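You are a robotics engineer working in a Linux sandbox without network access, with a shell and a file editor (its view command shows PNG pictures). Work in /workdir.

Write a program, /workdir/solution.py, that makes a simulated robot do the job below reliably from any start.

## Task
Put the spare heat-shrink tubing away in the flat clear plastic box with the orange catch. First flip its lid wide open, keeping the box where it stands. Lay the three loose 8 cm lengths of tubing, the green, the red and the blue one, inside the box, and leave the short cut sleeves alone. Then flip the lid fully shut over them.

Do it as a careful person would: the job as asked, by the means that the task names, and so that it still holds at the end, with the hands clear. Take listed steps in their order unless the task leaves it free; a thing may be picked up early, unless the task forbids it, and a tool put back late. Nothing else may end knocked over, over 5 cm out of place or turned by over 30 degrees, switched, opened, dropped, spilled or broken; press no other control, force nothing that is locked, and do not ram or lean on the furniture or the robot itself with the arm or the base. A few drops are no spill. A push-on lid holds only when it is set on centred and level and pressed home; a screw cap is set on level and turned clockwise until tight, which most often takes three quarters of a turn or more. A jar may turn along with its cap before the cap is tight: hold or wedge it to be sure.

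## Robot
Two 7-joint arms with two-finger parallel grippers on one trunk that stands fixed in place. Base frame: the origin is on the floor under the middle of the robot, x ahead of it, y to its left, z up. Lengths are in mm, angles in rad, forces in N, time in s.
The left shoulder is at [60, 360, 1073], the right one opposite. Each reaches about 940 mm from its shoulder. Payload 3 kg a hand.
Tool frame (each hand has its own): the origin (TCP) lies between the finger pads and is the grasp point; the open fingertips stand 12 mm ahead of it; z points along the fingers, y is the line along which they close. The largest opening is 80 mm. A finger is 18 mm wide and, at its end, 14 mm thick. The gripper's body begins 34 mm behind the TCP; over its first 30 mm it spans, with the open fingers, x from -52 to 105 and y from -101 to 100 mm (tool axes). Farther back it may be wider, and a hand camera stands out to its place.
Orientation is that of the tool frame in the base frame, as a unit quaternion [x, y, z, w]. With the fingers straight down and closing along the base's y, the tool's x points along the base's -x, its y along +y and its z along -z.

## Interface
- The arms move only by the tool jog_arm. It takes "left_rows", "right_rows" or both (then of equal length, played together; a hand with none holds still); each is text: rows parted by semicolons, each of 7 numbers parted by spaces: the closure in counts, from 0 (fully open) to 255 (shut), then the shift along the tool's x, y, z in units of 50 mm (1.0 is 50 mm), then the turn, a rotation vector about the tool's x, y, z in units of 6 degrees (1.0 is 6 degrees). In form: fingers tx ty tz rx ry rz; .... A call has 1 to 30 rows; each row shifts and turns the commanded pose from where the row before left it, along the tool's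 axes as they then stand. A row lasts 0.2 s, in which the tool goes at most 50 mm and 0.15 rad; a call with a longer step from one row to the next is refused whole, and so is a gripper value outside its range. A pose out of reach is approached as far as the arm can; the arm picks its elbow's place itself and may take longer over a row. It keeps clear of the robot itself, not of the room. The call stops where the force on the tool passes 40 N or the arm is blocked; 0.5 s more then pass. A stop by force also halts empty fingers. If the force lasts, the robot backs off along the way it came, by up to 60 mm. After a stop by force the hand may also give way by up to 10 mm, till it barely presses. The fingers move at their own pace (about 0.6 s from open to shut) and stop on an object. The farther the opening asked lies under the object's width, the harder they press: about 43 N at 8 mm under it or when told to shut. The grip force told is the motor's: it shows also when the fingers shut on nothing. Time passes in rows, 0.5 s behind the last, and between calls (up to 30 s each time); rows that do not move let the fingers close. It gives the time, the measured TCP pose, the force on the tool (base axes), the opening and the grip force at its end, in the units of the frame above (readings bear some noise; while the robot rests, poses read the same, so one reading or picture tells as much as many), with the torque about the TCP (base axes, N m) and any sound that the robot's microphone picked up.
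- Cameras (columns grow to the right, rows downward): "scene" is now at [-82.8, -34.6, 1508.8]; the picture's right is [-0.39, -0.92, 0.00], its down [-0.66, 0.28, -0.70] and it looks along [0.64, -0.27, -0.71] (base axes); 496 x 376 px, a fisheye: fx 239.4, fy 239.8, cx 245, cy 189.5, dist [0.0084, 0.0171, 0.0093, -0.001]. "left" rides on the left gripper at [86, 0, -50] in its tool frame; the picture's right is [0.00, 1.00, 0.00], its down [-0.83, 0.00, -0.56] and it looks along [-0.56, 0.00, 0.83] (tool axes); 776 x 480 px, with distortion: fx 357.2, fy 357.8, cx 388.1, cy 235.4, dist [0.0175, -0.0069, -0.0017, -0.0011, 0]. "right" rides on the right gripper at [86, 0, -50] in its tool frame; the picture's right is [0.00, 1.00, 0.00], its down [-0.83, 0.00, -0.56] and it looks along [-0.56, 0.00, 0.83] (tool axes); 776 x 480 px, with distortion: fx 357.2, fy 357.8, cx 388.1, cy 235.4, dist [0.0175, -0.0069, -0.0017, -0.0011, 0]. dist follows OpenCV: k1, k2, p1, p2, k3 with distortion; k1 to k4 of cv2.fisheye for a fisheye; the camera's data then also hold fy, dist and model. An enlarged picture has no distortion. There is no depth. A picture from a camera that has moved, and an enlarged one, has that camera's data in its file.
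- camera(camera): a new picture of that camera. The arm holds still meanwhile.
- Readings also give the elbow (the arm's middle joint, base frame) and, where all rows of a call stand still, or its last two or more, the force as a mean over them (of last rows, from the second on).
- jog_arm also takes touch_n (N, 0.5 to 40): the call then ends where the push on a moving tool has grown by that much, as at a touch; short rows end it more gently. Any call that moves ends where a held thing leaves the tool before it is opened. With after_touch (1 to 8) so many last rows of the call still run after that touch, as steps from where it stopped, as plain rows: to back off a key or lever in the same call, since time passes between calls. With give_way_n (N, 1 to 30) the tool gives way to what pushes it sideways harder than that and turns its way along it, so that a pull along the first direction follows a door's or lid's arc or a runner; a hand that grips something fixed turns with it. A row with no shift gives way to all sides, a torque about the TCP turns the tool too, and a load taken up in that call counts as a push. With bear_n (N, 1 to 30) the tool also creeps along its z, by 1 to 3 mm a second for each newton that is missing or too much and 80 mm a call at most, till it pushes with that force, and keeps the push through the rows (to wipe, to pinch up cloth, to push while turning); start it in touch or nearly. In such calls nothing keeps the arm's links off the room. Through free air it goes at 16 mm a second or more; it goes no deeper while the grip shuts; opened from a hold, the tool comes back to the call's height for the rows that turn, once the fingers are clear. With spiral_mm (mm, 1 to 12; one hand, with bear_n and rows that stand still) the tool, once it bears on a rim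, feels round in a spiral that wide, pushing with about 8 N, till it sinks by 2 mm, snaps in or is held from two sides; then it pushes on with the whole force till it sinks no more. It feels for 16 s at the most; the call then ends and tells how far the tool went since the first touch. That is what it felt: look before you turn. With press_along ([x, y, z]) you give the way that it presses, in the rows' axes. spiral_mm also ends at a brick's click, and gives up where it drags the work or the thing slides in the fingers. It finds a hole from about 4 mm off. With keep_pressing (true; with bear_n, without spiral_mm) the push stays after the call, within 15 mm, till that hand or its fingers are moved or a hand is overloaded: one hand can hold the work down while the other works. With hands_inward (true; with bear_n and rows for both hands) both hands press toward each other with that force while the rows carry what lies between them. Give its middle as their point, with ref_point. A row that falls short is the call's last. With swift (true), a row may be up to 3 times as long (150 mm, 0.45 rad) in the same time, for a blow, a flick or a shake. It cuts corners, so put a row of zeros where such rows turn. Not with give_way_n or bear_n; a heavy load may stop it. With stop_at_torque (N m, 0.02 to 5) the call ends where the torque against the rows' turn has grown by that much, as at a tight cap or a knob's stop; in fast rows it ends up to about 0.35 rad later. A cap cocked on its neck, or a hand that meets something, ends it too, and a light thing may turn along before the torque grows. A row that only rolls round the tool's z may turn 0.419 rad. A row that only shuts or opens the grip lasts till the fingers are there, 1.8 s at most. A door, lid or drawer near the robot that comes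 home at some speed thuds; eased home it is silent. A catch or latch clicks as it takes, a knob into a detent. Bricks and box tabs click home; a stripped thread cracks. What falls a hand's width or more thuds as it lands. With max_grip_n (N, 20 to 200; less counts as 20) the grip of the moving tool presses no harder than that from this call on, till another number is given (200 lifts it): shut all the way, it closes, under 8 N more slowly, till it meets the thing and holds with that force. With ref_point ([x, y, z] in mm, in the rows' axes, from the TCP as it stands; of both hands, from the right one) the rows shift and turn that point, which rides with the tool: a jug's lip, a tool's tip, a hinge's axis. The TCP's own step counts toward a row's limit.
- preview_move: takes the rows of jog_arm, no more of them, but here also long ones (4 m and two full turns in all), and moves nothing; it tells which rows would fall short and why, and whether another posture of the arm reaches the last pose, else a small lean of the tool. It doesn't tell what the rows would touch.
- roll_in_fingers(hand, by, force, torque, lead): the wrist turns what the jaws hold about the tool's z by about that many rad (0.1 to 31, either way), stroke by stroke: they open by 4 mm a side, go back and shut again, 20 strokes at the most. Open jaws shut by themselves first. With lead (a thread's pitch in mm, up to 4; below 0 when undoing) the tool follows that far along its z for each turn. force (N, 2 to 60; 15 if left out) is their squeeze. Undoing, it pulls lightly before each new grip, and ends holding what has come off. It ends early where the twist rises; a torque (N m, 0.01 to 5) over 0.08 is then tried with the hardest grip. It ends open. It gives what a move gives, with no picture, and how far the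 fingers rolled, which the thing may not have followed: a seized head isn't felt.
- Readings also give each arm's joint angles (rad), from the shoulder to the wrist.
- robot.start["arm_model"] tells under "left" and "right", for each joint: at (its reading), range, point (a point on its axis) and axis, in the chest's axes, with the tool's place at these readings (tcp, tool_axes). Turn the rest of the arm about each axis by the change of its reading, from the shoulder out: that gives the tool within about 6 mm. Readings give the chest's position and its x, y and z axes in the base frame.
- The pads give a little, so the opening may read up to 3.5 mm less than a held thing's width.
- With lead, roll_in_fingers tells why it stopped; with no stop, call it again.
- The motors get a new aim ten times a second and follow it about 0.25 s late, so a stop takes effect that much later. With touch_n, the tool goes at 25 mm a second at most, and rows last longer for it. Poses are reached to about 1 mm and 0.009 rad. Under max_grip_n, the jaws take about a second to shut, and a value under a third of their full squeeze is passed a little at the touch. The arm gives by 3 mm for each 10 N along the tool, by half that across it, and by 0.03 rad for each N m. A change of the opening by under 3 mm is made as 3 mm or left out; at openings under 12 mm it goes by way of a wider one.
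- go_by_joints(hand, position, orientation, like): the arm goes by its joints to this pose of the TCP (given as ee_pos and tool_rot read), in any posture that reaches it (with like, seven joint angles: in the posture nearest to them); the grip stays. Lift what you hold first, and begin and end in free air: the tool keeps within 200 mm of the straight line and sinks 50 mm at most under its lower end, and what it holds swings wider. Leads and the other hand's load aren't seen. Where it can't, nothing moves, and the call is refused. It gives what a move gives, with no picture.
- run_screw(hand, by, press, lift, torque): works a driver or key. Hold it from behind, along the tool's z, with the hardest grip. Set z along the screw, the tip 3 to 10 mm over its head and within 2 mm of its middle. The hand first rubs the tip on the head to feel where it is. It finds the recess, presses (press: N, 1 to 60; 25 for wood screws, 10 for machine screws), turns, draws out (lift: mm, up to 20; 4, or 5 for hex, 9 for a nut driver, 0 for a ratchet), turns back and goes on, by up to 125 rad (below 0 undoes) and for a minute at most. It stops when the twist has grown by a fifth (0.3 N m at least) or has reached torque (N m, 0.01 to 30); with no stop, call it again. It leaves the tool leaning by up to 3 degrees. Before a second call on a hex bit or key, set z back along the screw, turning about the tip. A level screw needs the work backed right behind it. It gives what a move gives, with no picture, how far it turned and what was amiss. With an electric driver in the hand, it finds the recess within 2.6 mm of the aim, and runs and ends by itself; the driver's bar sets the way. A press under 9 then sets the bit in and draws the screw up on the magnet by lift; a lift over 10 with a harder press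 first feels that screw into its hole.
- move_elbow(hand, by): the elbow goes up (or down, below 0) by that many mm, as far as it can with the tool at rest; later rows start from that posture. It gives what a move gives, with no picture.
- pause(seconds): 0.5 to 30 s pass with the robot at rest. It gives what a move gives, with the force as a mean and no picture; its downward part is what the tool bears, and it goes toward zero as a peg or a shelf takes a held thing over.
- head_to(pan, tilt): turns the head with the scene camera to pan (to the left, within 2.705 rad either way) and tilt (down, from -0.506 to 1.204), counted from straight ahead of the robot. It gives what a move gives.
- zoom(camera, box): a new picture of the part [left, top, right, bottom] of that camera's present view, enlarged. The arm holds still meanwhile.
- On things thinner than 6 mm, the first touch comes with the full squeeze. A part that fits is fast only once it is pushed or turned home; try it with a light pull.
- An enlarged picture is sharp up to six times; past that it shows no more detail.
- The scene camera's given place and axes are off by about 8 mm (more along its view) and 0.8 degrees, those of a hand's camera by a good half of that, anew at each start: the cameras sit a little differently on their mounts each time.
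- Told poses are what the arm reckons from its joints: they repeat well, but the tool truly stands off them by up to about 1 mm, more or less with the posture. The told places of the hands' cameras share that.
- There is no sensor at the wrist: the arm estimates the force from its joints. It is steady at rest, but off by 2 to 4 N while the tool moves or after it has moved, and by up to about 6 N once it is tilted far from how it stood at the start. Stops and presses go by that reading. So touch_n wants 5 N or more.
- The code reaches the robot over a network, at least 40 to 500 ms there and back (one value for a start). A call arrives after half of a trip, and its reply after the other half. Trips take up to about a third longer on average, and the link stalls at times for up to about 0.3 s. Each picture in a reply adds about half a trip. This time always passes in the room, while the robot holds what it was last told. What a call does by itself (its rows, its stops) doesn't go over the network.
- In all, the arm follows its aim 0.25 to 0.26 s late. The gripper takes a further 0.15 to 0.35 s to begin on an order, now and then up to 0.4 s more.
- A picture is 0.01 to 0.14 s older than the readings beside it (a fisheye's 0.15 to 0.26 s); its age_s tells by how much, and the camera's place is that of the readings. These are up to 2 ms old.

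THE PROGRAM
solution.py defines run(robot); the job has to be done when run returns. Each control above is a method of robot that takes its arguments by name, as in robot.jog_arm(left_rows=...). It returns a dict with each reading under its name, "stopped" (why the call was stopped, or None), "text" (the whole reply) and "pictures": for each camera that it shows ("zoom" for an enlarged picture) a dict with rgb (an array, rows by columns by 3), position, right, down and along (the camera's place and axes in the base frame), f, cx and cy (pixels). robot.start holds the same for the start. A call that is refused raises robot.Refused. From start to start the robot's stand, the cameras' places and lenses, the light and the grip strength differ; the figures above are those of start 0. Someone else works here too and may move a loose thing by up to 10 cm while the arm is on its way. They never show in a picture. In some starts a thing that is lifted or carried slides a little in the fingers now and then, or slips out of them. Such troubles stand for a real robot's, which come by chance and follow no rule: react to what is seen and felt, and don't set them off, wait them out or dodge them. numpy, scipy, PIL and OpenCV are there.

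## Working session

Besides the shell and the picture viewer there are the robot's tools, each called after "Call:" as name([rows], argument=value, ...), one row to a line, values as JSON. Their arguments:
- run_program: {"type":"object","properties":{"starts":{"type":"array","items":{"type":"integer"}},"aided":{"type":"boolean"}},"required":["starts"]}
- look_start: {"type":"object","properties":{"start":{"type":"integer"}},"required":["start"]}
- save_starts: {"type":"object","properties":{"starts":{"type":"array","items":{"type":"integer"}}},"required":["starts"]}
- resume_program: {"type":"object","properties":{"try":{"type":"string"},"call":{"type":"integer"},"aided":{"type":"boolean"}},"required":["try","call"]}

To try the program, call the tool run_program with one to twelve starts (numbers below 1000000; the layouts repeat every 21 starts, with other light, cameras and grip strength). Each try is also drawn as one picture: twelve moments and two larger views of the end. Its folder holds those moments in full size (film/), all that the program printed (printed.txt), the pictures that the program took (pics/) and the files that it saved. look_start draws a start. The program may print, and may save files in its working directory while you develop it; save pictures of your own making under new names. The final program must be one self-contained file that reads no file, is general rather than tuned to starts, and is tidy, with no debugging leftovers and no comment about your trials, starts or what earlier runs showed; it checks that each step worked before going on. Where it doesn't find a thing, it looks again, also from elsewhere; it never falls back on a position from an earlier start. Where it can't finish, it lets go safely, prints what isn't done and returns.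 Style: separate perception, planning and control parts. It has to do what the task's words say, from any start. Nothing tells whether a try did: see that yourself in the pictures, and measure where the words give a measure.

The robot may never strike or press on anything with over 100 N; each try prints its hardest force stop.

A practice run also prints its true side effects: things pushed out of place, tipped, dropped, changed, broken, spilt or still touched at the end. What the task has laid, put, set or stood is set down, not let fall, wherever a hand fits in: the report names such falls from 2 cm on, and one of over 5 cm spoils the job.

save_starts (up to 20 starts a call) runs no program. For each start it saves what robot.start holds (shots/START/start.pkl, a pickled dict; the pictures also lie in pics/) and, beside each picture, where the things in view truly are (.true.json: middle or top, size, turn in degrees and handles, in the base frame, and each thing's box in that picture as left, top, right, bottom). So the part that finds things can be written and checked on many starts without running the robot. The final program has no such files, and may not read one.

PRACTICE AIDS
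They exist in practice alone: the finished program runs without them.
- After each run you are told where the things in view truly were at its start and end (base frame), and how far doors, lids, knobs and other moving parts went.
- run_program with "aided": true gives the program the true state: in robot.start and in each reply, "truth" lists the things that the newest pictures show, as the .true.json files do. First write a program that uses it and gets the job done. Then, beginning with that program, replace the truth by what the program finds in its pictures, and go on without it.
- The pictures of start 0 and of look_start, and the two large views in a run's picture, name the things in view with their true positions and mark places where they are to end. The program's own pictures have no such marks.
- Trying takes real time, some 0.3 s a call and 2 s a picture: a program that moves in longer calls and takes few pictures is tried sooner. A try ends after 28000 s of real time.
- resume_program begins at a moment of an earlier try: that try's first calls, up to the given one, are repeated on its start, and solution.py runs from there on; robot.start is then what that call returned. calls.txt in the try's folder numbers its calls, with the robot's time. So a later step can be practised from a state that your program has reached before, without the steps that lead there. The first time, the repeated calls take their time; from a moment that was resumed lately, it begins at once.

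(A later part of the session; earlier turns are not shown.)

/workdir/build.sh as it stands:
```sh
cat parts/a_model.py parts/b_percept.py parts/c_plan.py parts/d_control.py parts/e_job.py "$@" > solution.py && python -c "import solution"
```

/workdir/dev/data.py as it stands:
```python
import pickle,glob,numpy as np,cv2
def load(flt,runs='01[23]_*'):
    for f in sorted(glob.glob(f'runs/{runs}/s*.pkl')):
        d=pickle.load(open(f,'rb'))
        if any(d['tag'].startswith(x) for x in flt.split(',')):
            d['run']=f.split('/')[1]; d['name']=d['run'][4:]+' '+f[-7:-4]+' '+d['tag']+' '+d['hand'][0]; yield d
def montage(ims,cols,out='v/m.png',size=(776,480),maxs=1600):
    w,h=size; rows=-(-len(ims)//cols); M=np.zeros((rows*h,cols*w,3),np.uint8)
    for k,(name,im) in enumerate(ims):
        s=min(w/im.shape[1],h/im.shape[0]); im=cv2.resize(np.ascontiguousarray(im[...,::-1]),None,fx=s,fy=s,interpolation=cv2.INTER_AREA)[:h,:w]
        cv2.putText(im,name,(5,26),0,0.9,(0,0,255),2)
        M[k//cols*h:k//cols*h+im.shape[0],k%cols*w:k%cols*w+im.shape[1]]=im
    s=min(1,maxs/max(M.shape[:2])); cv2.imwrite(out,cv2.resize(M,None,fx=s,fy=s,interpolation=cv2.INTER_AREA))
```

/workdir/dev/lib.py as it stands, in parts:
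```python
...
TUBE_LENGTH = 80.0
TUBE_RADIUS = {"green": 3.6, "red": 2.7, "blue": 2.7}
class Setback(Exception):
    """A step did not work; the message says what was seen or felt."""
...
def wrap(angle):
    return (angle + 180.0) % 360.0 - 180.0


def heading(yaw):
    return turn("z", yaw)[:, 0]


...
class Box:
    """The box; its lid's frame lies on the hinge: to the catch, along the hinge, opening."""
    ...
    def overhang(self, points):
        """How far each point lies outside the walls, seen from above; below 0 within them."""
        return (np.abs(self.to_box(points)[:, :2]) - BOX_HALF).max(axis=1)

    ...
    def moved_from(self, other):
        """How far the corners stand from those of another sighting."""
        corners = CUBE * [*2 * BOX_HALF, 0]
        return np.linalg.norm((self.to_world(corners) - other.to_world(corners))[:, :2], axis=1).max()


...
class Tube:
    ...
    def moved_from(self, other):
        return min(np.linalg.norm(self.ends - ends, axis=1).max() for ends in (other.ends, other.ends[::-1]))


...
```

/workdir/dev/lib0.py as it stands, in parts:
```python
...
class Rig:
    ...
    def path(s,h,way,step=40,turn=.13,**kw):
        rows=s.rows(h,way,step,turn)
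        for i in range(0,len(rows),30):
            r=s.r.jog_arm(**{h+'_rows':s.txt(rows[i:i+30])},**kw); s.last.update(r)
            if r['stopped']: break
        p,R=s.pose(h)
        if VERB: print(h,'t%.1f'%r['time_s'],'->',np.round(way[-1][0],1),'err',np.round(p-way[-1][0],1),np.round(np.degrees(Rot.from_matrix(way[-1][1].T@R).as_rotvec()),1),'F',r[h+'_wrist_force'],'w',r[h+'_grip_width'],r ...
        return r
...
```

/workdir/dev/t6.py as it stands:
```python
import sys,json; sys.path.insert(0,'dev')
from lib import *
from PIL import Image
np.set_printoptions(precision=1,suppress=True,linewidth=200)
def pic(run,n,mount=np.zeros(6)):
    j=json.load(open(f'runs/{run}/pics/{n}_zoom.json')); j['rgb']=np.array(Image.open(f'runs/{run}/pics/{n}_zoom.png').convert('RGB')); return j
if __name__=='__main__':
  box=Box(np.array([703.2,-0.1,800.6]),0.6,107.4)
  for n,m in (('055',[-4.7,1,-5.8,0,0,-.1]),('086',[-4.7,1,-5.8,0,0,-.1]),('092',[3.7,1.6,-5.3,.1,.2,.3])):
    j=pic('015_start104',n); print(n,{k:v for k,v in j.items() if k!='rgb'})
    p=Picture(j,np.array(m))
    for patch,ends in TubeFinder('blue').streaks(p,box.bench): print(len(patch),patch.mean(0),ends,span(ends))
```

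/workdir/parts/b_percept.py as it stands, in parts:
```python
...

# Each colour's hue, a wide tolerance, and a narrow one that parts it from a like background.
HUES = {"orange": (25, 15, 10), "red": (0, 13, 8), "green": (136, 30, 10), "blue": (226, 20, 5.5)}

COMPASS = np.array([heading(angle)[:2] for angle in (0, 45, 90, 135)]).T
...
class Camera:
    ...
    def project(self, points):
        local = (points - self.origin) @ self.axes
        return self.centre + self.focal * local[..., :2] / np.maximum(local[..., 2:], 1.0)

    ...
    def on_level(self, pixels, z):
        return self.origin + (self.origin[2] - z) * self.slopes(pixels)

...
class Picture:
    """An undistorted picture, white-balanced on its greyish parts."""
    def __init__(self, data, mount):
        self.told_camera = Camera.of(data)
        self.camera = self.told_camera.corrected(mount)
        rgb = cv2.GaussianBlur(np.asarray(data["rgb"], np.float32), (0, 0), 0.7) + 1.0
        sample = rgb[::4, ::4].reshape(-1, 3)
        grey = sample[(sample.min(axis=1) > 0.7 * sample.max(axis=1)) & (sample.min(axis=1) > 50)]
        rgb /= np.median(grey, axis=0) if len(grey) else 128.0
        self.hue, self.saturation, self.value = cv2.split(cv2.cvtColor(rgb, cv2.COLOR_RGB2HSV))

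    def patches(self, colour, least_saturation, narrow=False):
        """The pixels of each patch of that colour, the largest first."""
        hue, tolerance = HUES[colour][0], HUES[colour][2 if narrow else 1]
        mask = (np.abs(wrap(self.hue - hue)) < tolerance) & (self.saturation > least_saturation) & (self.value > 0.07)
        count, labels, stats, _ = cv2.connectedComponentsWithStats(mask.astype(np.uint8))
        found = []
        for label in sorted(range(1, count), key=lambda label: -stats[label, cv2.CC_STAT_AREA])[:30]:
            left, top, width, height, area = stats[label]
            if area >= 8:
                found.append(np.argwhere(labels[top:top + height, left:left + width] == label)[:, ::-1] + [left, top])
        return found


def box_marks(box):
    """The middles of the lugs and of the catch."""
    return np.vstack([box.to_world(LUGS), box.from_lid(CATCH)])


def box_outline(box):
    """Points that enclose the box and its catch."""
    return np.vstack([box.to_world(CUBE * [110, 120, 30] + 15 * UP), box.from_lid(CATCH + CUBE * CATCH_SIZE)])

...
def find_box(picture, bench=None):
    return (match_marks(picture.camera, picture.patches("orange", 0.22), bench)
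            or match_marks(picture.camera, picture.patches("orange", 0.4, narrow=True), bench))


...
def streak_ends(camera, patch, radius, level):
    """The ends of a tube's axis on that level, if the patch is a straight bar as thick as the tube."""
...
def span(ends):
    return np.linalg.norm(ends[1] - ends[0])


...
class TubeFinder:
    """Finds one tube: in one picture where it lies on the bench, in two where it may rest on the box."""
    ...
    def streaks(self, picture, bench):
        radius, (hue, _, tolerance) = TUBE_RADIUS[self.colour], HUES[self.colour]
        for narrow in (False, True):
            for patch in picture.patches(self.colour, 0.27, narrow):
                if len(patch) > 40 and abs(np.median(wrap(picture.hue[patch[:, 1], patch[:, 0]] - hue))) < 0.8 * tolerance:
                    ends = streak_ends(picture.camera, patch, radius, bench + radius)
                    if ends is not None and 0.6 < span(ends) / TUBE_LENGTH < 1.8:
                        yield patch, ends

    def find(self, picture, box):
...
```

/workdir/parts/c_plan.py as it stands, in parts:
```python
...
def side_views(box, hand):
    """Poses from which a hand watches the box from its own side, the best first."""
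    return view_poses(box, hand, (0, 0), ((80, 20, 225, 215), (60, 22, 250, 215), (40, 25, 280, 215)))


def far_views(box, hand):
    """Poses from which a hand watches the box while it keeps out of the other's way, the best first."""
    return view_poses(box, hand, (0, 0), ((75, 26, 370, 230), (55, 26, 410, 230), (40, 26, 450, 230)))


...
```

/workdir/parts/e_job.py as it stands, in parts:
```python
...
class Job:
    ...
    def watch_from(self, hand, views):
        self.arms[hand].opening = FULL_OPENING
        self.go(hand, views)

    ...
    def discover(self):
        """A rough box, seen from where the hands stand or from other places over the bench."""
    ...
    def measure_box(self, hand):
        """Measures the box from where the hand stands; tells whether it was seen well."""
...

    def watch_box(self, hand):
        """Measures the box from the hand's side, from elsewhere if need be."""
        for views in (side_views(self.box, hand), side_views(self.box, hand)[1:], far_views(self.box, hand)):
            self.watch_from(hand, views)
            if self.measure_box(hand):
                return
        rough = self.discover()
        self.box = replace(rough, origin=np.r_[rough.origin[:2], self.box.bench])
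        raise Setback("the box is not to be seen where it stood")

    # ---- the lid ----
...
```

Call:
run_program(starts=[2,1,0])

```text
start 2: the program ran to its end; ended at 422 s after 290 calls; force stops 0; side effects: none; picture: runs/020_start2/film.png
truly, at the start (base frame, mm): tubing box lid middle [701.0, 0.0, 841.0], turned to 18.6 degrees (shut 0.0, open 110.0); wide heat-shrink tubing middle [720.0, -220.0, 803.0], turned -90.0 degrees; tubing box top [700.0, 0.0, 802.0], turned -90.0 degrees; medium heat-shrink tubing middle [720.0, 220.0, 803.0], turned -90.0 degrees; medium heat-shrink tubing middle [800.0, -160.0, 803.0], turned 0.0 degrees; wide heat-shrink tubing middle [666.0, 2.0, 806.0], turned 1.0 degrees; tubing box middle [700.0, 0.0, 812.0], turned -90.0 degrees; narrow heat-shrink tubing middle [717.0, -4.0, 804.0], turned 1.0 degrees; narrow heat-shrink tubing middle [729.0, 1.0, 804.0], turned 0.0 degrees; tweezers leaf middle [873.0, -266.0, 807.0], turned to 5.0 degrees (shut 5.0, open 0.0); curved tweezers middle [873.0, -266.0, 803.0], turned -90.0 degrees
truly, at the end (base frame, mm): tubing box lid middle [764.0, 0.0, 870.0], turned to 107.8 degrees (shut 0.0, open 110.0); wide heat-shrink tubing middle [720.0, -220.0, 803.0], turned -90.0 degrees; tubing box top [702.0, 0.0, 802.0], turned -89.0 degrees; medium heat-shrink tubing middle [720.0, 220.0, 803.0], turned -90.0 degrees; medium heat-shrink tubing middle [871.0, -76.0, 805.0], turned -59.0 degrees; wide heat-shrink tubing middle [668.0, 1.0, 806.0], turned 1.0 degrees; tubing box middle [702.0, 0.0, 812.0], turned -89.0 degrees; narrow heat-shrink tubing middle [719.0, -4.0, 804.0], turned 2.0 degrees; narrow heat-shrink tubing middle [732.0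, 1.0, 804.0], turned 1.0 degrees; tweezers leaf middle [873.0, -266.0, 807.0], turned to 5.0 degrees (shut 5.0, open 0.0); curved tweezers middle [873.0, -266.0, 803.0], turned -90.0 degrees; fine heat-shrink sleeve middle [860.0, -352.0, 803.0], turned -15.0 degrees; thin heat-shrink sleeve middle [888.0, -352.0, 803.0], turned -70.0 degrees; wide heat-shrink sleeve middle [884.0, -422.0, 805.0], turned -80.0 degrees; wide heat-shrink sleeve middle [868.0, -460.0, 805.0], turned -25.0 degrees; processor chip middle [949.0, -342.0, 811.0], turned -90.0 degrees
truly, parts that move: tubing box lid turns from 0 (shut) to 110 (open) degrees: 18.6 at the start, 18 to 107.8 on the way, 107.8 at the end; tweezers leaf turns from 5 (shut) to 0 (open) degrees: 5 at the start, 5 to 5 on the way, 5 at the end; upright blue capacitor turns from 0 (shut) to 68 (open) degrees: -0 at the start, -0 to -0 on the way, -0 at the end; phase trimmer wheel turns from -130 (shut) to 130 (open) degrees: -0 at the start, -0 to -0 on the way, -0 at the end; hue trimmer wheel turns from -130 (shut) to 130 (open) degrees: -0 at the start, -0 to -0 on the way, -0 at the end
Could not open the lid: the right hand fell short
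Could not open the lid: it no longer lies where it was seen
Could not open the lid: it no longer lies where it was seen
Could not open the lid: it no longer lies where it was seen
Could not open the lid: it is nowhere to be seen
Not done: the lid is not wide open, and nothing was put away.

start 1: the program ran to its end; ended at 823 s after 691 calls; force stops 0; side effects: tubing box tipped; tubing box was pushed out of place; picture: runs/020_start1/film.png
truly, at the start (base frame, mm): tubing box lid middle [701.0, 50.0, 841.0], turned to 18.6 degrees (shut 0.0, open 110.0); wide heat-shrink tubing middle [720.0, -170.0, 803.0], turned -90.0 degrees; tubing box top [700.0, 50.0, 802.0], turned -90.0 degrees; medium heat-shrink tubing middle [720.0, 270.0, 803.0], turned -90.0 degrees; medium heat-shrink tubing middle [800.0, -110.0, 803.0], turned 0.0 degrees; wide heat-shrink tubing middle [666.0, 52.0, 806.0], turned 1.0 degrees; tubing box middle [700.0, 50.0, 812.0], turned -90.0 degrees; narrow heat-shrink tubing middle [717.0, 47.0, 804.0], turned 1.0 degrees; narrow heat-shrink tubing middle [729.0, 52.0, 804.0], turned 0.0 degrees; tweezers leaf middle [873.0, -216.0, 807.0], turned to 5.0 degrees (shut 5.0, open 0.0); curved tweezers middle [873.0, -216.0, 803.0], turned -90.0 degrees; fine heat-shrink sleeve middle [860.0, -302.0, 803.0], turned -15.0 degrees; thin heat-shrink sleeve middle [866.0, -332.0, 803.0], turned -125.0 degrees; thin heat-shrink sleeve middle [888.0, -302.0, 803.0], turned -70.0 degrees
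truly, at the end (base frame, mm): tubing box lid middle [794.0, 49.0, 801.0], turned to 2.6 degrees (shut 0.0, open 110.0); wide heat-shrink tubing middle [704.0, 33.0, 804.0], turned -54.0 degrees; tubing box top [792.0, 50.0, 826.0], turned -98.0 degrees; medium heat-shrink tubing middle [701.0, 67.0, 803.0], turned -54.0 degrees; medium heat-shrink tubing middle [766.0, 41.0, 805.0], turned 178.0 degrees; tweezers leaf middle [873.0, -216.0, 807.0], turned to 5.0 degrees (shut 5.0, open 0.0); curved tweezers middle [873.0, -216.0, 803.0], turned -90.0 degrees; thin heat-shrink sleeve middle [888.0, -302.0, 803.0], turned -70.0 degrees; fine heat-shrink sleeve middle [860.0, -302.0, 803.0], turned -15.0 degrees; processor chip middle [950.0, -292.0, 811.0], turned -90.0 degrees; bus buffer chip middle [979.0, -230.0, 811.0], turned -90.0 degrees; phase trimmer wheel middle [986.0, -200.0, 810.0], turned to -0.0 degrees (shut -130.0, open 130.0); video chip middle [959.0, -128.0, 811.0], turned -90.0 degrees; ram two memory chip middle [999.0, -234.0, 811.0], turned -90.0 degrees; console circuit board middle [993.0, -221.0, 819.0], turned -90.0 degrees; hue trimmer wheel middle [1008.0, -201.0, 810.0], turned to -0.0 degrees (shut -130.0, open 130.0)
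truly, parts that move: tubing box lid turns from 0 (shut) to 110 (open) degrees: 18.6 at the start, 2.6 to 110 on the way, 2.6 at the end; tweezers leaf turns from 5 (shut) to 0 (open) degrees: 5 at the start, 5 to 5 on the way, 5 at the end; upright blue capacitor turns from 0 (shut) to 68 (open) degrees: -0 at the start, -0 to -0 on the way, -0 at the end; phase trimmer wheel turns from -130 (shut) to 130 (open) degrees: -0 at the start, -0 to -0 on the way, -0 at the end; board power switch slides from 0 (shut) to 6 (open) mm: 0 at the start, 0 to 0 on the way, 0 at the end; hue trimmer wheel turns from -130 (shut) to 130 (open) degrees: -0 at the start, -0 to -0 on the way, -0 at the end
Could not put the blue tube away: it is nowhere to be seen
Could not put the blue tube away: it is nowhere to be seen
Could not put the blue tube away: it is nowhere to be seen
Could not put the blue tube away: it is nowhere to be seen
Could not put the blue tube away: it is nowhere to be seen
Could not put the blue tube away: it is nowhere to be seen
Could not put the blue tube away: it no longer lies where it was seen
Could not put the blue tube away: it is nowhere to be seen
Could not put the blue tube away: it is nowhere to be seen
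Could not put the blue tube away: it no longer lies where it was seen
Not done: tubing is still outside the box (blue), so the lid was left open.

start 0: the program ran to its end; ended at 311 s after 218 calls; force stops 0; side effects: none; picture: runs/020_start0/film.png
truly, at the start (base frame, mm): tubing box lid middle [751.0, -50.0, 841.0], turned to 18.6 degrees (shut 0.0, open 110.0); wide heat-shrink tubing middle [770.0, -270.0, 803.0], turned -90.0 degrees; tubing box top [750.0, -50.0, 802.0], turned -90.0 degrees; medium heat-shrink tubing middle [770.0, 170.0, 803.0], turned -90.0 degrees; medium heat-shrink tubing middle [850.0, -210.0, 803.0], turned 0.0 degrees; wide heat-shrink tubing middle [716.0, -48.0, 806.0], turned 1.0 degrees; tubing box middle [750.0, -50.0, 812.0], turned -90.0 degrees; narrow heat-shrink tubing middle [767.0, -53.0, 804.0], turned 1.0 degrees; narrow heat-shrink tubing middle [779.0, -48.0, 804.0], turned 0.0 degrees
truly, at the end (base frame, mm): tubing box lid middle [762.0, -58.0, 825.0], turned to -0.0 degrees (shut 0.0, open 110.0); wide heat-shrink tubing middle [766.0, -77.0, 809.0], turned 129.0 degrees; tubing box top [763.0, -58.0, 802.0], turned -81.0 degrees; medium heat-shrink tubing middle [758.0, -38.0, 810.0], turned -48.0 degrees; medium heat-shrink tubing middle [761.0, -59.0, 811.0], turned -50.0 degrees; tubing box middle [763.0, -58.0, 812.0], turned -81.0 degrees; wide heat-shrink tubing middle [728.0, -59.0, 806.0], turned 9.0 degrees; narrow heat-shrink tubing middle [779.0, -58.0, 804.0], turned 9.0 degrees; narrow heat-shrink tubing middle [791.0, -52.0, 804.0], turned 8.0 degrees; tweezers leaf middle [923.0, -316.0, 807.0], turned to 5.0 degrees (shut 5.0, open 0.0); curved tweezers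 middle [923.0, -316.0, 803.0], turned -90.0 degrees; video chip middle [1009.0, -228.0, 811.0], turned -90.0 degrees; flux brush middle [959.0, -5.0, 807.0], turned -28.0 degrees; thin heat-shrink sleeve middle [938.0, -402.0, 803.0], turned -70.0 degrees; phase trimmer wheel middle [1036.0, -300.0, 810.0], turned to -0.0 degrees (shut -130.0, open 130.0); upright blue capacitor middle [1063.0, -239.0, 824.0], turned to -0.0 degrees (shut 0.0, open 68.0)
truly, parts that move: tubing box lid turns from 0 (shut) to 110 (open) degrees: 18.6 at the start, -0 to 110 on the way, -0 at the end; tweezers leaf turns from 5 (shut) to 0 (open) degrees: 5 at the start, 5 to 5 on the way, 5 at the end; upright blue capacitor turns from 0 (shut) to 68 (open) degrees: -0 at the start, -0 to -0 on the way, -0 at the end; phase trimmer wheel turns from -130 (shut) to 130 (open) degrees: -0 at the start, -0 to -0 on the way, -0 at the end
Done: the three tubes lie in the box and its lid is shut.
```

```bash
cd /workdir; for s in 2 1 0; do echo == $s; sed -e 's/np.float64//g; s/array//g; s/cpu.*//; s/\[(\[.*//' runs/020_start$s/log.txt | cut -c1-150 | tail -n +8 | head -48; done
```

```text
== 2
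measure_box (('right',), True, (([701.7,  -1.6, 800.6]), (0.1), (17.6))) 
measure_box (('right',), True, (([703.2,  -1.6, 800.6]), (0.7), (107.4))) 
search ('blue', ([ 802.1, -161.2,  803.3]), (78.80995124744724)) 
hover ('right', ([ 802.2, -175.7,  814.2]), 90, 12, 26.0) 
feel (True, ([ 0.1, -0.7,  3.8]), None) 
pick (5.2, ([-12.4,   0.1,  13.6])) 
feel (False, ([-1.9, -0.1,  2.9]), None) 
measure_box (('left',), True, (([702.9,   0.1, 800.6]), (0.5), (107.8))) 
search ('blue', ([ 873.4, -256.2,  803.3]), (82.86589224550931)) 
hover ('right', ([ 870.8, -270.5,  814.2]), 80, 12, 26.0) 
pick EXC Setback('it no longer lies where it was seen')
measure_box (('right',), True, (([703.2,  -0.7, 800.6]), (0.7), (107.4))) 
search ('blue', ([ 874.2, -247.9,  803.3]), (80.0702545396377)) 
hover ('right', ([ 870.9, -262. ,  814.2]), 77, 12, 26.0) 
pick EXC Setback('it no longer lies where it was seen')
measure_box (('left',), True, (([703. ,   0. , 800.6]), (0.4), (107.8))) 
search ('blue', ([ 874.9, -251.7,  803.3]), (86.40777326434817)) 
hover ('right', ([ 871.9, -265.9,  814.2]), 78, 12, 26.0) 
pick EXC Setback('it no longer lies where it was seen')
measure_box (('right',), True, (([703. ,  -1.2, 800.6]), (0.7), (107.4))) 
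search EXC Setback('it is nowhere to be seen')
== 1
measure_box (('right',), True, (([700.6,  48.6, 799.2]), (0.1), (17.9))) 
measure_box (('right',), True, (([703.3,  49.2, 799.2]), (0.5), (106.7))) 
search ('blue', ([ 799.4, -110.3,  801.9]), (78.68549503992979)) 
hover ('right', ([ 799.5, -124.8,  812.8]), 90, 12, 26.0) 
feel (True, ([ 0.3, -0.3,  5. ]), None) 
pick (5.3, ([-12.1,   0.5,  14.6])) 
search ('green', ([ 720.4, -170.5,  802.8]), (78.49218823782623)) 
hover ('right', ([ 705.9, -170.5,  812.8]), 0, 12, 26.0) 
feel (True, ([ 0.2, -0. ,  4.7]), None) 
pick (6.8, ([-11.6,  -0.1,  13.4])) 
search ('red', ([720.5, 269.7, 801.9]), (79.90956435137795)) 
hover ('left', ([706. , 269.6, 812.8]), 0, 12, 26.0) 
feel (True, ([0. , 0.5, 5.5]), None) 
pick (5.3, ([-11.4,  -0.3,  15.2])) 
--- scattered
search ('green', ([763.8, -80.6, 802.8]), (78.11953610702346)) 
hover ('right', ([775.7, -88.9, 812.8]), 145, 12, 26.0) 
feel (True, ([-0.2, -0.1,  4.9]), None) 
pick (6.8, ([-12.1,  -0.3,  13.7])) 
plan_lay (([ -0. , -18. ,  14.6]), 37, 6.8) 
measure_box (('left',), False, (([703.3,  49.2, 799.2]), (0.5), (106.7))) 
slide [ 2.4  1.8 -0. ]
plan_lay (([ -0. , -18. ,  14.7]), 37, 6.8) 
feel (False, ([ 0.5, -0.2,  1.1]), None) 
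look_inside {'green'} 
search ('red', ([797.8, 160.7, 801.9]), (80.2836667695455)) 
hover ('left', ([790.6, 173.2, 812.8]), -60, 12, 26.0) 
feel (True, ([-0.2,  0.3,  6. ]), None) 
pick (5.3, ([-11.9,  -0.1,  15.6])) 
plan_lay (([ 0. , 18. , 14.7]), 37, 5.3) 
measure_box (('right',), False, (([703.3,  49.2, 799.2]), (0.5), (106.7))) 
slide [ 1.6  1.2 -0. ]
plan_lay (([ 0. , 18. , 14.7]), 37, 5.3) 
feel (False, ([-0.3,  0.1,  0.1]), None) 
look_inside {'red', 'green'} 
search EXC Setback('it is nowhere to be seen')
search EXC Setback('it is nowhere to be seen')
search EXC Setback('it is nowhere to be seen')
search EXC Setback('it is nowhere to be seen')
search EXC Setback('it is nowhere to be seen')
search EXC Setback('it is nowhere to be seen')
search ('blue', ([ 873.3, -203.3,  801.9]), (75.26049092006375)) 
hover ('right', ([ 870.6, -219.2,  813.6]), 80, 20, 26.0) 
pick EXC Setback('it no longer lies where it was seen')
search EXC Setback('it is nowhere to be seen')
search EXC Setback('it is nowhere to be seen')
search ('blue', ([ 873.3, -201.1,  801.9]), (74.59094204156447)) 
hover ('right', ([ 870.3, -216.9,  813.6]), 79, 20, 26.0) 
== 0
measure_box (('right',), True, (([750.1, -49.5, 799.9]), (0.0), (18.4))) 
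measure_box (('right',), True, (([752.4, -49.2, 799.9]), (1.0), (105.0))) 
search ('green', ([ 769.4, -269. ,  803.5]), (78.44314274453782)) 
hover ('right', ([ 754.9, -269. ,  813.5]), 0, 12, 26.0) 
feel (True, ([-0.7,  0.1,  4.5]), None) 
pick (6.9, ([-12.4,   0.3,  13.6])) 
search ('red', ([770.4, 170.1, 802.6]), (80.0599745235736)) 
hover ('left', ([755.9, 170.1, 813.5]), 0, 12, 26.0) 
feel (True, ([-0.5,  0.4,  4.3]), None) 
pick (5.0, ([-12.3,  -0.3,  14.2])) 
search ('blue', ([ 850. , -209.1,  802.6]), (79.58172947753874)) 
hover ('right', ([ 849.9, -223.6,  813.5]), 90, 12, 26.0) 
feel (True, ([ 0.5, -0.2,  4.7]), None) 
pick (5.2, ([-11.8,  -0. ,  14.8])) 
--- scattered
search ('green', ([670. , -56.2, 803.5]), (80.47270079459297)) 
hover ('right', ([655.7, -58.8, 813.5]), 10, 12, 26.0) 
feel (True, ([-0.3, -0.2,  4.5]), None) 
pick (7.2, ([-11.5,   0.6,  13.4])) 
plan_lay (([  0. , -18. ,  14.6]), 37, 7.2) 
measure_box (('left',), True, (([758.1, -57.3, 799.9]), (7.3), (110.2))) 
slide [0. 0. 0.]
plan_lay (([  0. , -18. ,  14.6]), 43, 6.1) 
feel (False, ([-0.3,  0.1, -0.4]), None) 
look_inside {'green'} 
search ('red', ([751.4,  30.5, 802.6]), (80.52489524109406)) 
hover ('left', ([737. ,  30.2, 813.5]), 1, 12, 16.0) 
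feel (True, ([0.7, 0. , 4.2]), None) 
pick (5.2, ([-11.3,  -0.1,  14.2])) 
plan_lay (([-0. , 18. , 14.7]), 43, 5.2) 
measure_box (('right',), False, (([758.1, -57.3, 799.9]), (7.3), (110.2))) 
slide [ 0.7  0.7 -0. ]
plan_lay (([-0. , 18. , 14.8]), 43, 4.8) 
feel (False, ([ 0.3, -0.2,  0.1]), None) 
look_inside {'green', 'red'} 
search ('blue', ([ 853.1, -132.7,  802.6]), (80.06057350754628)) 
hover ('right', ([ 841.6, -144. ,  814.3]), 45, 20, 26.0) 
feel (True, ([-0.1,  0.6,  4.5]), None) 
pick (5.2, ([-10.7,  -0.1,  17.1])) 
plan_lay (([ 0. ,  0. , 19.7]), 43, 5.2) 
measure_box (('left',), True, (([758.2, -57.9, 799.9]), (7.3), (110.5))) 
slide [ 0.7  0.7 -0. ]
plan_lay (([ 0. ,  0. , 19.8]), 43, 5.2) 
feel (False, ([-0.4,  0.2, -0.5]), None) 
look_inside {'green', 'red', 'blue'} 
measure_box (('right',), True, (([758.3, -58.2, 799.9]), (7.1), (110.1))) 
measure_box (('right',), True, (([758.3, -58.2, 799.9]), (7.1), (110.1))) 
feel (True, ([ 0.4, -0.6,  7.6]), None) 
```

View /workdir/runs/020_start1/film.png

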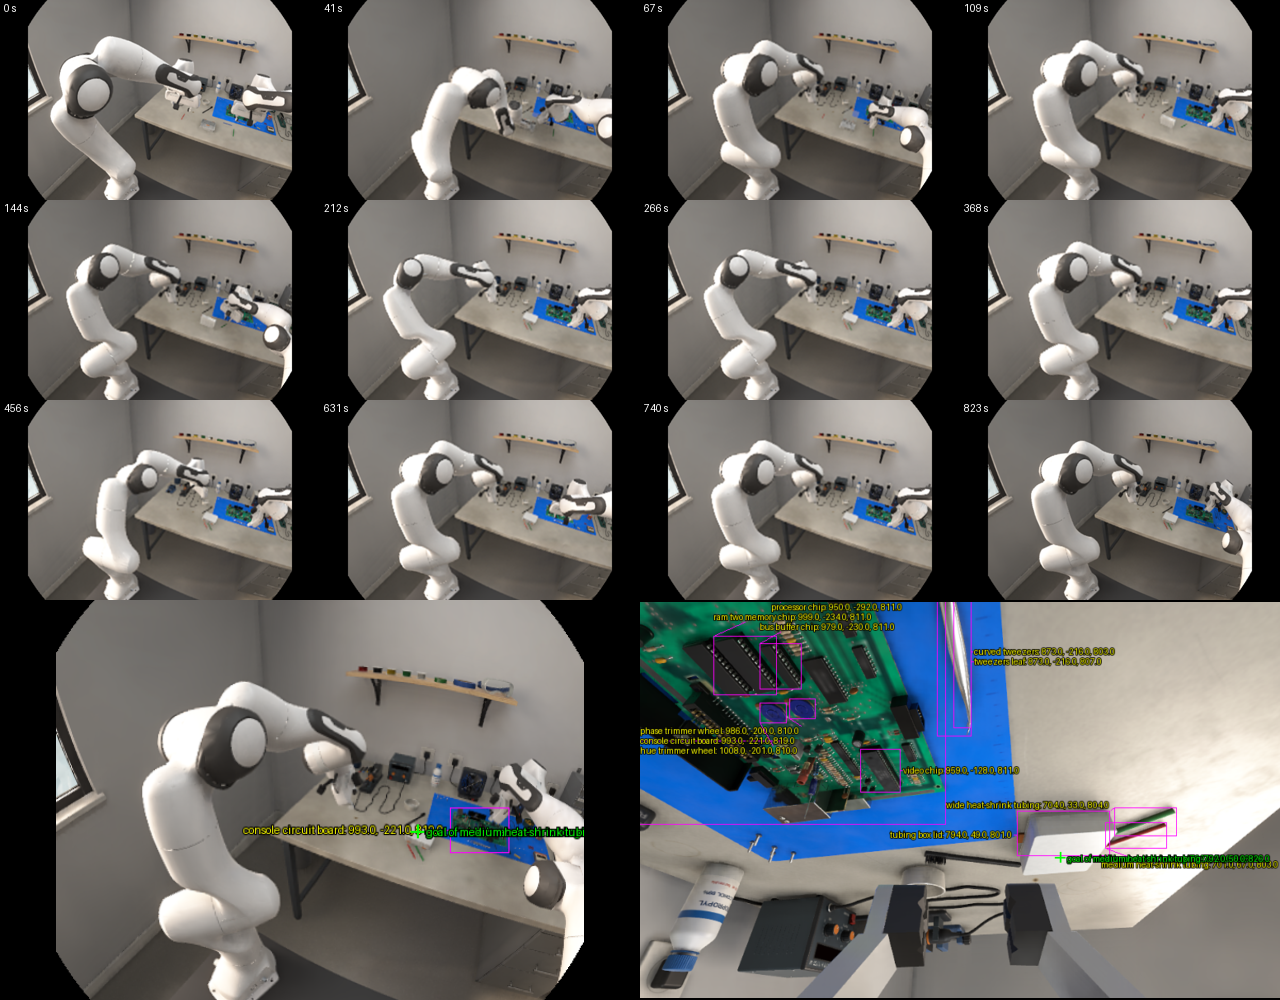

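```bash
cd /workdir; cat > dev/t8.py <<'E'
import sys,glob; sys.path.insert(0,'dev')
from t6 import *
from data import montage
box=Box(np.array([703,-0.7,800.6]),0.6,107.4)
ims=[]
T=np.array([871,-76,805.])+np.outer([-40,40],heading(31))
for f in sorted(glob.glob('runs/020_start2/pics/*_zoom.png')):
    n=f.split('/')[-1][:3]
    if int(n)<75: continue
    j=pic('020_start2',n)
    if j['f']>365: continue
    p=Picture(j,np.zeros(6)); px=p.camera.project(T)
    if (px<0).any() or (px>[776,480]).any(): continue
    c=px.mean(0).astype(int); x0,y0=max(c[0]-80,0),max(c[1]-50,0)
    ims.append((n,j['rgb'][y0:y0+100,x0:x0+160]))
print([i[0] for i in ims])
montage([(n,cv2.resize(i,None,fx=2.5,fy=2.5,interpolation=cv2.INTER_CUBIC)) for n,i in ims[-12:]],4,size=(400,250))
E
cat parts/a_model.py parts/b_percept.py parts/c_plan.py > dev/lib.py; python dev/t8.py
```

```text
['090', '096', '102', '108', '113', '119', '125', '130', '136', '140', '152', '158', '163', '169', '174', '180', '185', '191', '196', '200', '212', '217', '223', '228', '234', '239', '244', '250', '255', '259', '271', '276', '282', '287', '293', '298', '303', '309', '314', '325', '330']
```

View /workdir/v/m.png

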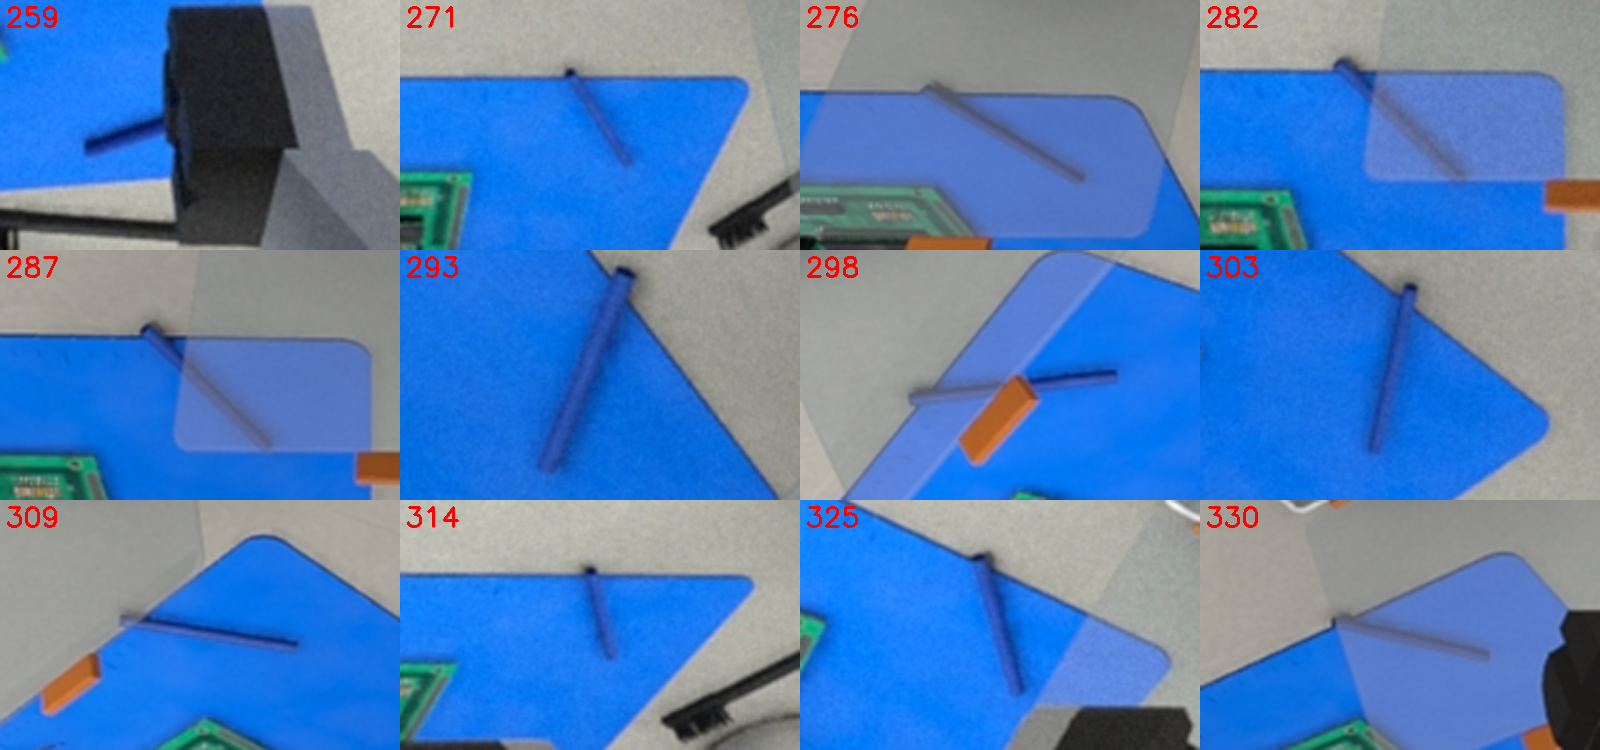

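```bash
cd /workdir; cat > dev/t9.py <<'E'
import sys,glob; sys.path.insert(0,'dev')
from t6 import *
def stats(p,patch):
    h,s,v=[a[patch[:,1],patch[:,0]] for a in (p.hue,p.saturation,p.value)]
    return 'n%d h%.0f s%.2f v%.2f'%(len(patch),np.median(h),np.median(s),np.median(v))
def dark(p):
    ground=cv2.morphologyEx(p.value,cv2.MORPH_CLOSE,np.ones((25,25),np.uint8))
    mask=(np.abs(wrap(p.hue-226))<22)&(p.saturation>0.27)&(p.value<0.8*ground)
    n,l,st,_=cv2.connectedComponentsWithStats(mask.astype(np.uint8))
    return [np.argwhere(l==k)[:,::-1] for k in range(1,n) if st[k,4]>40]
for run,lo,hi in (('020_start2',50,335),):
  for f in sorted(glob.glob(f'runs/{run}/pics/*_zoom.png')):
    n=f.split('/')[-1][:3]
    if not lo<=int(n)<=hi or 160<int(n)<265: continue
    j=pic(run,n)
    if j['f']>365: continue
    p=Picture(j,np.zeros(6))
    for name,ps in (('wide',p.patches('blue',0.27)),('dark',dark(p))):
      for patch in ps:
        if len(patch)<=40: continue
        e=streak_ends(p.camera,patch,2.7,803.3)
        if e is not None and 60<span(e)<100: print(n,name,e.mean(0)[:2],'%.0f'%span(e),stats(p,patch))
E
python dev/t9.py
```

```text
056 wide [ 795.1 -163. ] 78 n459 h226 s0.52 v0.99
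056 dark [ 871.7 -276.1] 98 n230 h221 s0.44 v1.11
059 wide [ 802.5 -164.8] 79 n2034 h225 s0.63 v0.87
090 dark [ 873.5 -280.9] 88 n140 h221 s0.37 v1.07
096 dark [879.5 -75.8] 72 n314 h227 s0.44 v1.01
102 dark [868.  -75.9] 77 n334 h226 s0.44 v1.03
108 dark [876.9 -73.9] 79 n332 h227 s0.45 v1.02
113 dark [881.4 -73.9] 61 n616 h221 s0.83 v1.24
125 dark [877.9 -76.9] 62 n305 h221 s0.82 v1.13
130 dark [881.8 -74.3] 66 n261 h222 s0.88 v1.11
136 dark [ 869.9 -278.4] 98 n257 h222 s0.46 v0.94
152 dark [866.9 -76.6] 61 n156 h221 s0.82 v1.19
158 dark [879.9 -76. ] 72 n289 h228 s0.41 v1.04
271 dark [869.3 -75.6] 66 n161 h221 s0.82 v1.19
276 dark [879.3 -76. ] 74 n323 h227 s0.45 v1.01
282 dark [867.7 -75.9] 76 n350 h226 s0.45 v1.03
287 dark [876.8 -73.8] 80 n330 h227 s0.45 v1.02
303 dark [ 869.9 -271.3] 61 n385 h222 s0.50 v1.17
303 dark [878.  -77.2] 63 n305 h221 s0.82 v1.13
309 dark [882.  -73.9] 67 n265 h222 s0.87 v1.11
325 dark [878.  -72.7] 62 n296 h222 s0.85 v1.18
330 dark [889.1 -73.5] 62 n209 h227 s0.44 v1.14
```

```bash
cd /workdir; cp -r parts parts_v2; python - <<'E'
def sub(f,a,b):
    s=open(f).read(); assert s.count(a)==1,(f,a,s.count(a)); open(f,'w').write(s.replace(a,b))
B='parts/b_percept.py'
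sub(B,'''# Each colour's hue, a wide tolerance, and a narrow one that parts it from a like background.
HUES = {"orange": (25, 15, 10), "red": (0, 13, 8), "green": (136, 30, 10), "blue": (226, 20, 5.5)}
''','''# Each colour's hue, how far a pixel may be off it, and how far a whole patch.
HUES = {"orange": (25, 15, 15), "red": (0, 13, 6.5), "green": (136, 30, 8), "blue": (226, 20, 6)}

# A square that is wider than any tube shows.
BROAD = np.ones((33, 33), np.uint8)
''')
sub(B,'''        self.hue, self.saturation, self.value = cv2.split(cv2.cvtColor(rgb, cv2.COLOR_RGB2HSV))

    def patches(self, colour, least_saturation, narrow=False):
        """The pixels of each patch of that colour, the largest first."""
        hue, tolerance = HUES[colour][0], HUES[colour][2 if narrow else 1]
        mask = (np.abs(wrap(self.hue - hue)) < tolerance) & (self.saturation > least_saturation) & (self.value > 0.07)
        count, labels, stats, _ = cv2.connectedComponentsWithStats(mask.astype(np.uint8))
        found = []
        for label in sorted(range(1, count), key=lambda label: -stats[label, cv2.CC_STAT_AREA])[:30]:
            left, top, width, height, area = stats[label]
            if area >= 8:
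                found.append(np.argwhere(labels[top:top + height, left:left + width] == label)[:, ::-1] + [left, top])
        return found
''','''        self.hue, self.saturation, self.value = cv2.split(cv2.cvtColor(rgb, cv2.COLOR_RGB2HSV))

    def patches(self, colour, least_saturation, bars=False):
        """The pixels of each patch of that colour, the largest first.

        With bars, broad areas of the colour are left out, all but the darker bars that lie on them.
        """
        hue, pixel_tolerance, patch_tolerance = HUES[colour]
        off_hue = wrap(self.hue - hue)
        mask = np.uint8((np.abs(off_hue) < pixel_tolerance) & (self.saturation > least_saturation) & (self.value > 0.07))
        if bars:
            darker = self.value < 0.88 * cv2.morphologyEx(self.value, cv2.MORPH_CLOSE, BROAD)
            mask &= darker | (cv2.morphologyEx(mask, cv2.MORPH_OPEN, BROAD) == 0)
            mask = cv2.morphologyEx(mask, cv2.MORPH_OPEN, BROAD[:3, :3])
        count, labels, stats, _ = cv2.connectedComponentsWithStats(mask)
        found = []
        for label in sorted(range(1, count), key=lambda label: -stats[label, cv2.CC_STAT_AREA])[:30]:
            left, top, width, height, area = stats[label]
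            patch = np.argwhere(labels[top:top + height, left:left + width] == label)[:, ::-1] + [left, top]
            if area >= 8 and abs(np.median(off_hue[patch[:, 1], patch[:, 0]])) < patch_tolerance:
                found.append(patch)
        return found
''')
sub(B,'''picture.patches("orange", 0.4, narrow=True)''','''picture.patches("orange", 0.4)''')
sub(B,'''        radius, (hue, _, tolerance) = TUBE_RADIUS[self.colour], HUES[self.colour]
        for narrow in (False, True):
            for patch in picture.patches(self.colour, 0.27, narrow):
                if len(patch) > 40 and abs(np.median(wrap(picture.hue[patch[:, 1], patch[:, 0]] - hue))) < 0.8 * tolerance:
                    ends = streak_ends(picture.camera, patch, radius, bench + radius)
                    if ends is not None and 0.6 < span(ends) / TUBE_LENGTH < 1.8:
                        yield patch, ends
''','''        radius = TUBE_RADIUS[self.colour]
        for patch in picture.patches(self.colour, 0.27, bars=True):
            ends = streak_ends(picture.camera, patch, radius, bench + radius) if len(patch) > 40 else None
            if ends is not None and 0.6 < span(ends) / TUBE_LENGTH < 1.8:
                yield patch, ends
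''')
E
cat parts/a_model.py parts/b_percept.py parts/c_plan.py > dev/lib.py
cat > dev/t10.py <<'E'
import sys,glob,collections; sys.path.insert(0,'dev')
from t6 import *
OFF=dict(green=(20,-220),red=(20,220),blue=(100,-160))
def org(s): m=s%21; return np.array([750,-50,800.] if m in(0,3,6,9) else [700,50,800.] if m in (1,4,7,10,12) else [700,0,800.])
S=collections.defaultdict(list)
for run in sys.argv[1:]:
  run=run.split('/')[-1]; o=org(int(run.split('start')[1])); box=Box(o+[3,0,0],0.,106)
  for f in sorted(glob.glob(f'runs/{run}/pics/*_zoom.png')):
    n=f.split('/')[-1][:3]; j=pic(run,n)
    if j['f']>365: continue
    p=Picture(j,np.zeros(6))
    for c in OFF:
      for patch,e in TubeFinder(c).streaks(p,800):
        d=e.mean(0)[:2]-o[:2]
        if box.overhang(p.camera.on_level(patch,824)).min()<0 or abs(span(e)-80)>7 or np.linalg.norm(d)>450: continue
        if np.linalg.norm(d-OFF[c])<15: S[c].append([span(e),np.median(wrap(p.hue[patch[:,1],patch[:,0]]-HUES[c][0])),10*np.median(p.saturation[patch[:,1],patch[:,0]])])
        else: print(run,n,c,d,'%.0f'%span(e),len(patch),'h%.0f s%.2f'%(np.median(p.hue[patch[:,1],patch[:,0]]),np.median(p.saturation[patch[:,1],patch[:,0]])))
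for k in S: a=np.array(S[k]); print(k,len(a),a.min(0),a.mean(0),a.max(0))
E
python dev/t10.py runs/015_* ; python dev/t10.py runs/020_start2 | head -50; python dev/t5.py
```

```text
015_start100 001 green [  15.  -205.6] 74 347 h132 s0.53
red 29 [75.5  0.3  4.9] [78.7  1.5  6.4] [83.8  4.1  7.4]
blue 39 [73.4 -1.7  4.6] [78.  -0.3  5.6] [85.9  1.4  7.1]
green 22 [74.  -5.2  5.1] [77.7 -0.6  5.9] [86.2  1.1  6.2]
020_start2 096 blue [180.4 -76.1] 75 496 h226 s0.47
020_start2 102 blue [169.1 -75.6] 79 573 h225 s0.48
020_start2 108 blue [178.6 -73.3] 81 541 h226 s0.49
020_start2 158 blue [180.8 -76.4] 74 472 h227 s0.44
020_start2 163 blue [172.  -73.9] 73 570 h225 s0.48
020_start2 169 blue [181.4 -71.4] 74 548 h226 s0.47
020_start2 174 blue [178.6 -75.9] 74 1091 h220 s0.85
020_start2 217 blue [180.1 -76.1] 76 500 h226 s0.47
020_start2 223 blue [169.1 -75.4] 79 580 h226 s0.48
020_start2 228 blue [178.1 -73.3] 81 574 h226 s0.48
020_start2 250 blue [179.6 -76.3] 74 448 h221 s0.84
020_start2 276 blue [180.9 -76. ] 75 495 h226 s0.47
020_start2 282 blue [169.4 -75.3] 79 591 h226 s0.48
020_start2 287 blue [181.3 -71.7] 75 518 h226 s0.48
020_start2 325 blue [172.8 -76.3] 78 509 h221 s0.84
red 24 [76.8  0.7  4.8] [79.3  1.   5.8] [83.1  1.8  7.1]
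blue 3 [78.1 -0.5  5.2] [78.5 -0.2  5.7] [79.1 -0.   6.3]
green 27 [75.7 -2.4  4.6] [78.6 -1.   5.4] [80.8  0.1  6.2]
('find', 'blue') 16 [-0.4 -1.2 78.3 -0.7] [ 1.2 -0.3 79.2  0. ] [ 2.9  1.  79.7  0.6]
('find', 'green') 8 [-0.2 -1.1 77.4 -0.3] [ 1.  -0.3 78.2 -0. ] [ 2.2  0.5 79.6  0.3]
('find', 'red') 8 [-0.4 -0.6 78.9 -0.4] [ 0.7 -0.  79.5 -0.1] [ 1.5  0.7 80.3  0.2]
('held', 'blue') 16 [0.] [1.4] [3.]
('held', 'green') 16 [1.] [2.5] [6.]
('held', 'red') 16 [-1.] [1.1] [3.]
('hover', 'blue') 8 [-0.9 -0.1 80.9 -0.3] [ 0.1  0.8 81.5 -0.1] [ 0.8  2.1 82.2  0.3]
('hover', 'green') 8 [-0.7 -0.6 80.  -0.3] [ 0.9 -0.  80.7 -0. ] [ 2.6  0.4 81.5  0.2]
('hover', 'red') 8 [ 0.5 -0.5 80.7 -0.4] [ 1.  -0.1 81.3 -0.1] [ 1.2  0.1 81.9  0.1]
('lid', 'low') 9 [-0.1 -0.5 -0.4 -0.5  0. ] [ 0.3  0.2 -0.  -0.3  0.1] [ 0.6  1.   0.2 -0.1  0.3]
('lid', 'open') 8 [-0.7 -1.3 -0.4 -0.2  0. ] [-0.4 -0.5 -0.  -0.1  0.2] [ 0.2 -0.   0.3  0.2  0.3]
('shut', 'low') 8 [-0.5 -1.2 -0.3 -0.1  0. ] [-0.1 -0.3 -0.  -0.   0.1] [0.3 0.6 0.5 0.2 0.3]
('start', 'blue') 15 [-2.  -2.7 76.1 -0.5] [ 0.3  0.1 78.1 -0. ] [ 2.9  3.4 79.1  0.4]
('start', 'green') 13 [-2.2 -1.9 75.1 -0.6] [ 0.2  0.5 76.5 -0.1] [ 2.9  4.6 77.5  0.4]
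('start', 'red') 11 [-2.1 -2.5 75.3 -0.4] [ 0.5  0.4 77.9  0. ] [ 3.9  4.7 79.3  0.6]
('watch', 'open') 24 [-0.4 -0.9 -0.4 -0.2  0. ] [-0.1  0.   0.1 -0.   0.2] [0.2 0.7 0.6 0.1 0.5]
```

```bash
cd /workdir; python - <<'E'
def sub(f,a,b):
    s=open(f).read(); assert s.count(a)==1,(f,a,s.count(a)); open(f,'w').write(s.replace(a,b))
B,J='parts/b_percept.py','parts/e_job.py'
sub(B,'''# Each colour's hue, how far a pixel may be off it, and how far a whole patch.
HUES = {"orange": (25, 15, 15), "red": (0, 13, 6.5), "green": (136, 30, 8), "blue": (226, 20, 6)}
''','''# Each colour's hue, and how far a pixel may be off it; a whole tube has to come closer.
HUES = {"orange": (25, 15), "red": (1, 13), "green": (135, 30), "blue": (225, 20)}
TUBE_HUE_TOLERANCE = 8.0
''')
sub(B,'''        hue, pixel_tolerance, patch_tolerance = HUES[colour]
        off_hue = wrap(self.hue - hue)
        mask = np.uint8((np.abs(off_hue) < pixel_tolerance) & (self.saturation > least_saturation) & (self.value > 0.07))
''','''        hue, tolerance = HUES[colour]
        mask = np.uint8((np.abs(wrap(self.hue - hue)) < tolerance)
                        & (self.saturation > least_saturation) & (self.value > 0.07))
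''')
sub(B,'''            patch = np.argwhere(labels[top:top + height, left:left + width] == label)[:, ::-1] + [left, top]
            if area >= 8 and abs(np.median(off_hue[patch[:, 1], patch[:, 0]])) < patch_tolerance:
                found.append(patch)
''','''            if area >= 8:
                found.append(np.argwhere(labels[top:top + height, left:left + width] == label)[:, ::-1] + [left, top])
''')
sub(B,'''            ends = streak_ends(picture.camera, patch, radius, bench + radius) if len(patch) > 40 else None
            if ends is not None and 0.6 < span(ends) / TUBE_LENGTH < 1.8:
                yield patch, ends
''','''            off_hue = np.median(wrap(picture.hue[patch[:, 1], patch[:, 0]] - HUES[self.colour][0]))
            if len(patch) > 40 and abs(off_hue) < TUBE_HUE_TOLERANCE:
                ends = streak_ends(picture.camera, patch, radius, bench + radius)
                if ends is not None and 0.6 < span(ends) / TUBE_LENGTH < 1.8:
                    yield patch, ends
''')
sub(J,'''    def watch_box(self, hand):
        """Measures the box from the hand's side, from elsewhere if need be."""
        for views in (side_views(self.box, hand), side_views(self.box, hand)[1:], far_views(self.box, hand)):
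            self.watch_from(hand, views)
            if self.measure_box(hand):
                return
        rough = self.discover()
        self.box = replace(rough, origin=np.r_[rough.origin[:2], self.box.bench])
        raise Setback("the box is not to be seen where it stood")
''','''    def watch_box(self, hand, views=side_views):
        """Measures the box from the first of those views that shows it."""
        choices = views(self.box, hand)
        for first in range(len(choices)):
            self.watch_from(hand, choices[first:])
            if self.measure_box(hand):
                return
        raise Setback(f"the {hand} hand does not see the box standing there")

    def check_box(self, watcher):
        """Makes sure that the box still stands where the other hand has been sent to."""
        before = self.box
        self.watch_box(watcher, far_views) if not self.measure_box(watcher) else None
        if self.box.moved_from(before) > 4:
            raise Setback("the box has moved")
''')
E
grep -n "measure_box" parts/e_job.py
```

```text
101:    def measure_box(self, hand):
116:            if self.measure_box(hand):
123:        self.watch_box(watcher, far_views) if not self.measure_box(watcher) else None
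135:        if self.measure_box(watcher) and self.box.moved_from(before) > 3:
144:        if not self.measure_box(watcher):
182:        if self.measure_box(OTHER[hand]) and self.box.moved_from(before) > 4:
270:        self.measure_box(OTHER[arm.hand])
```

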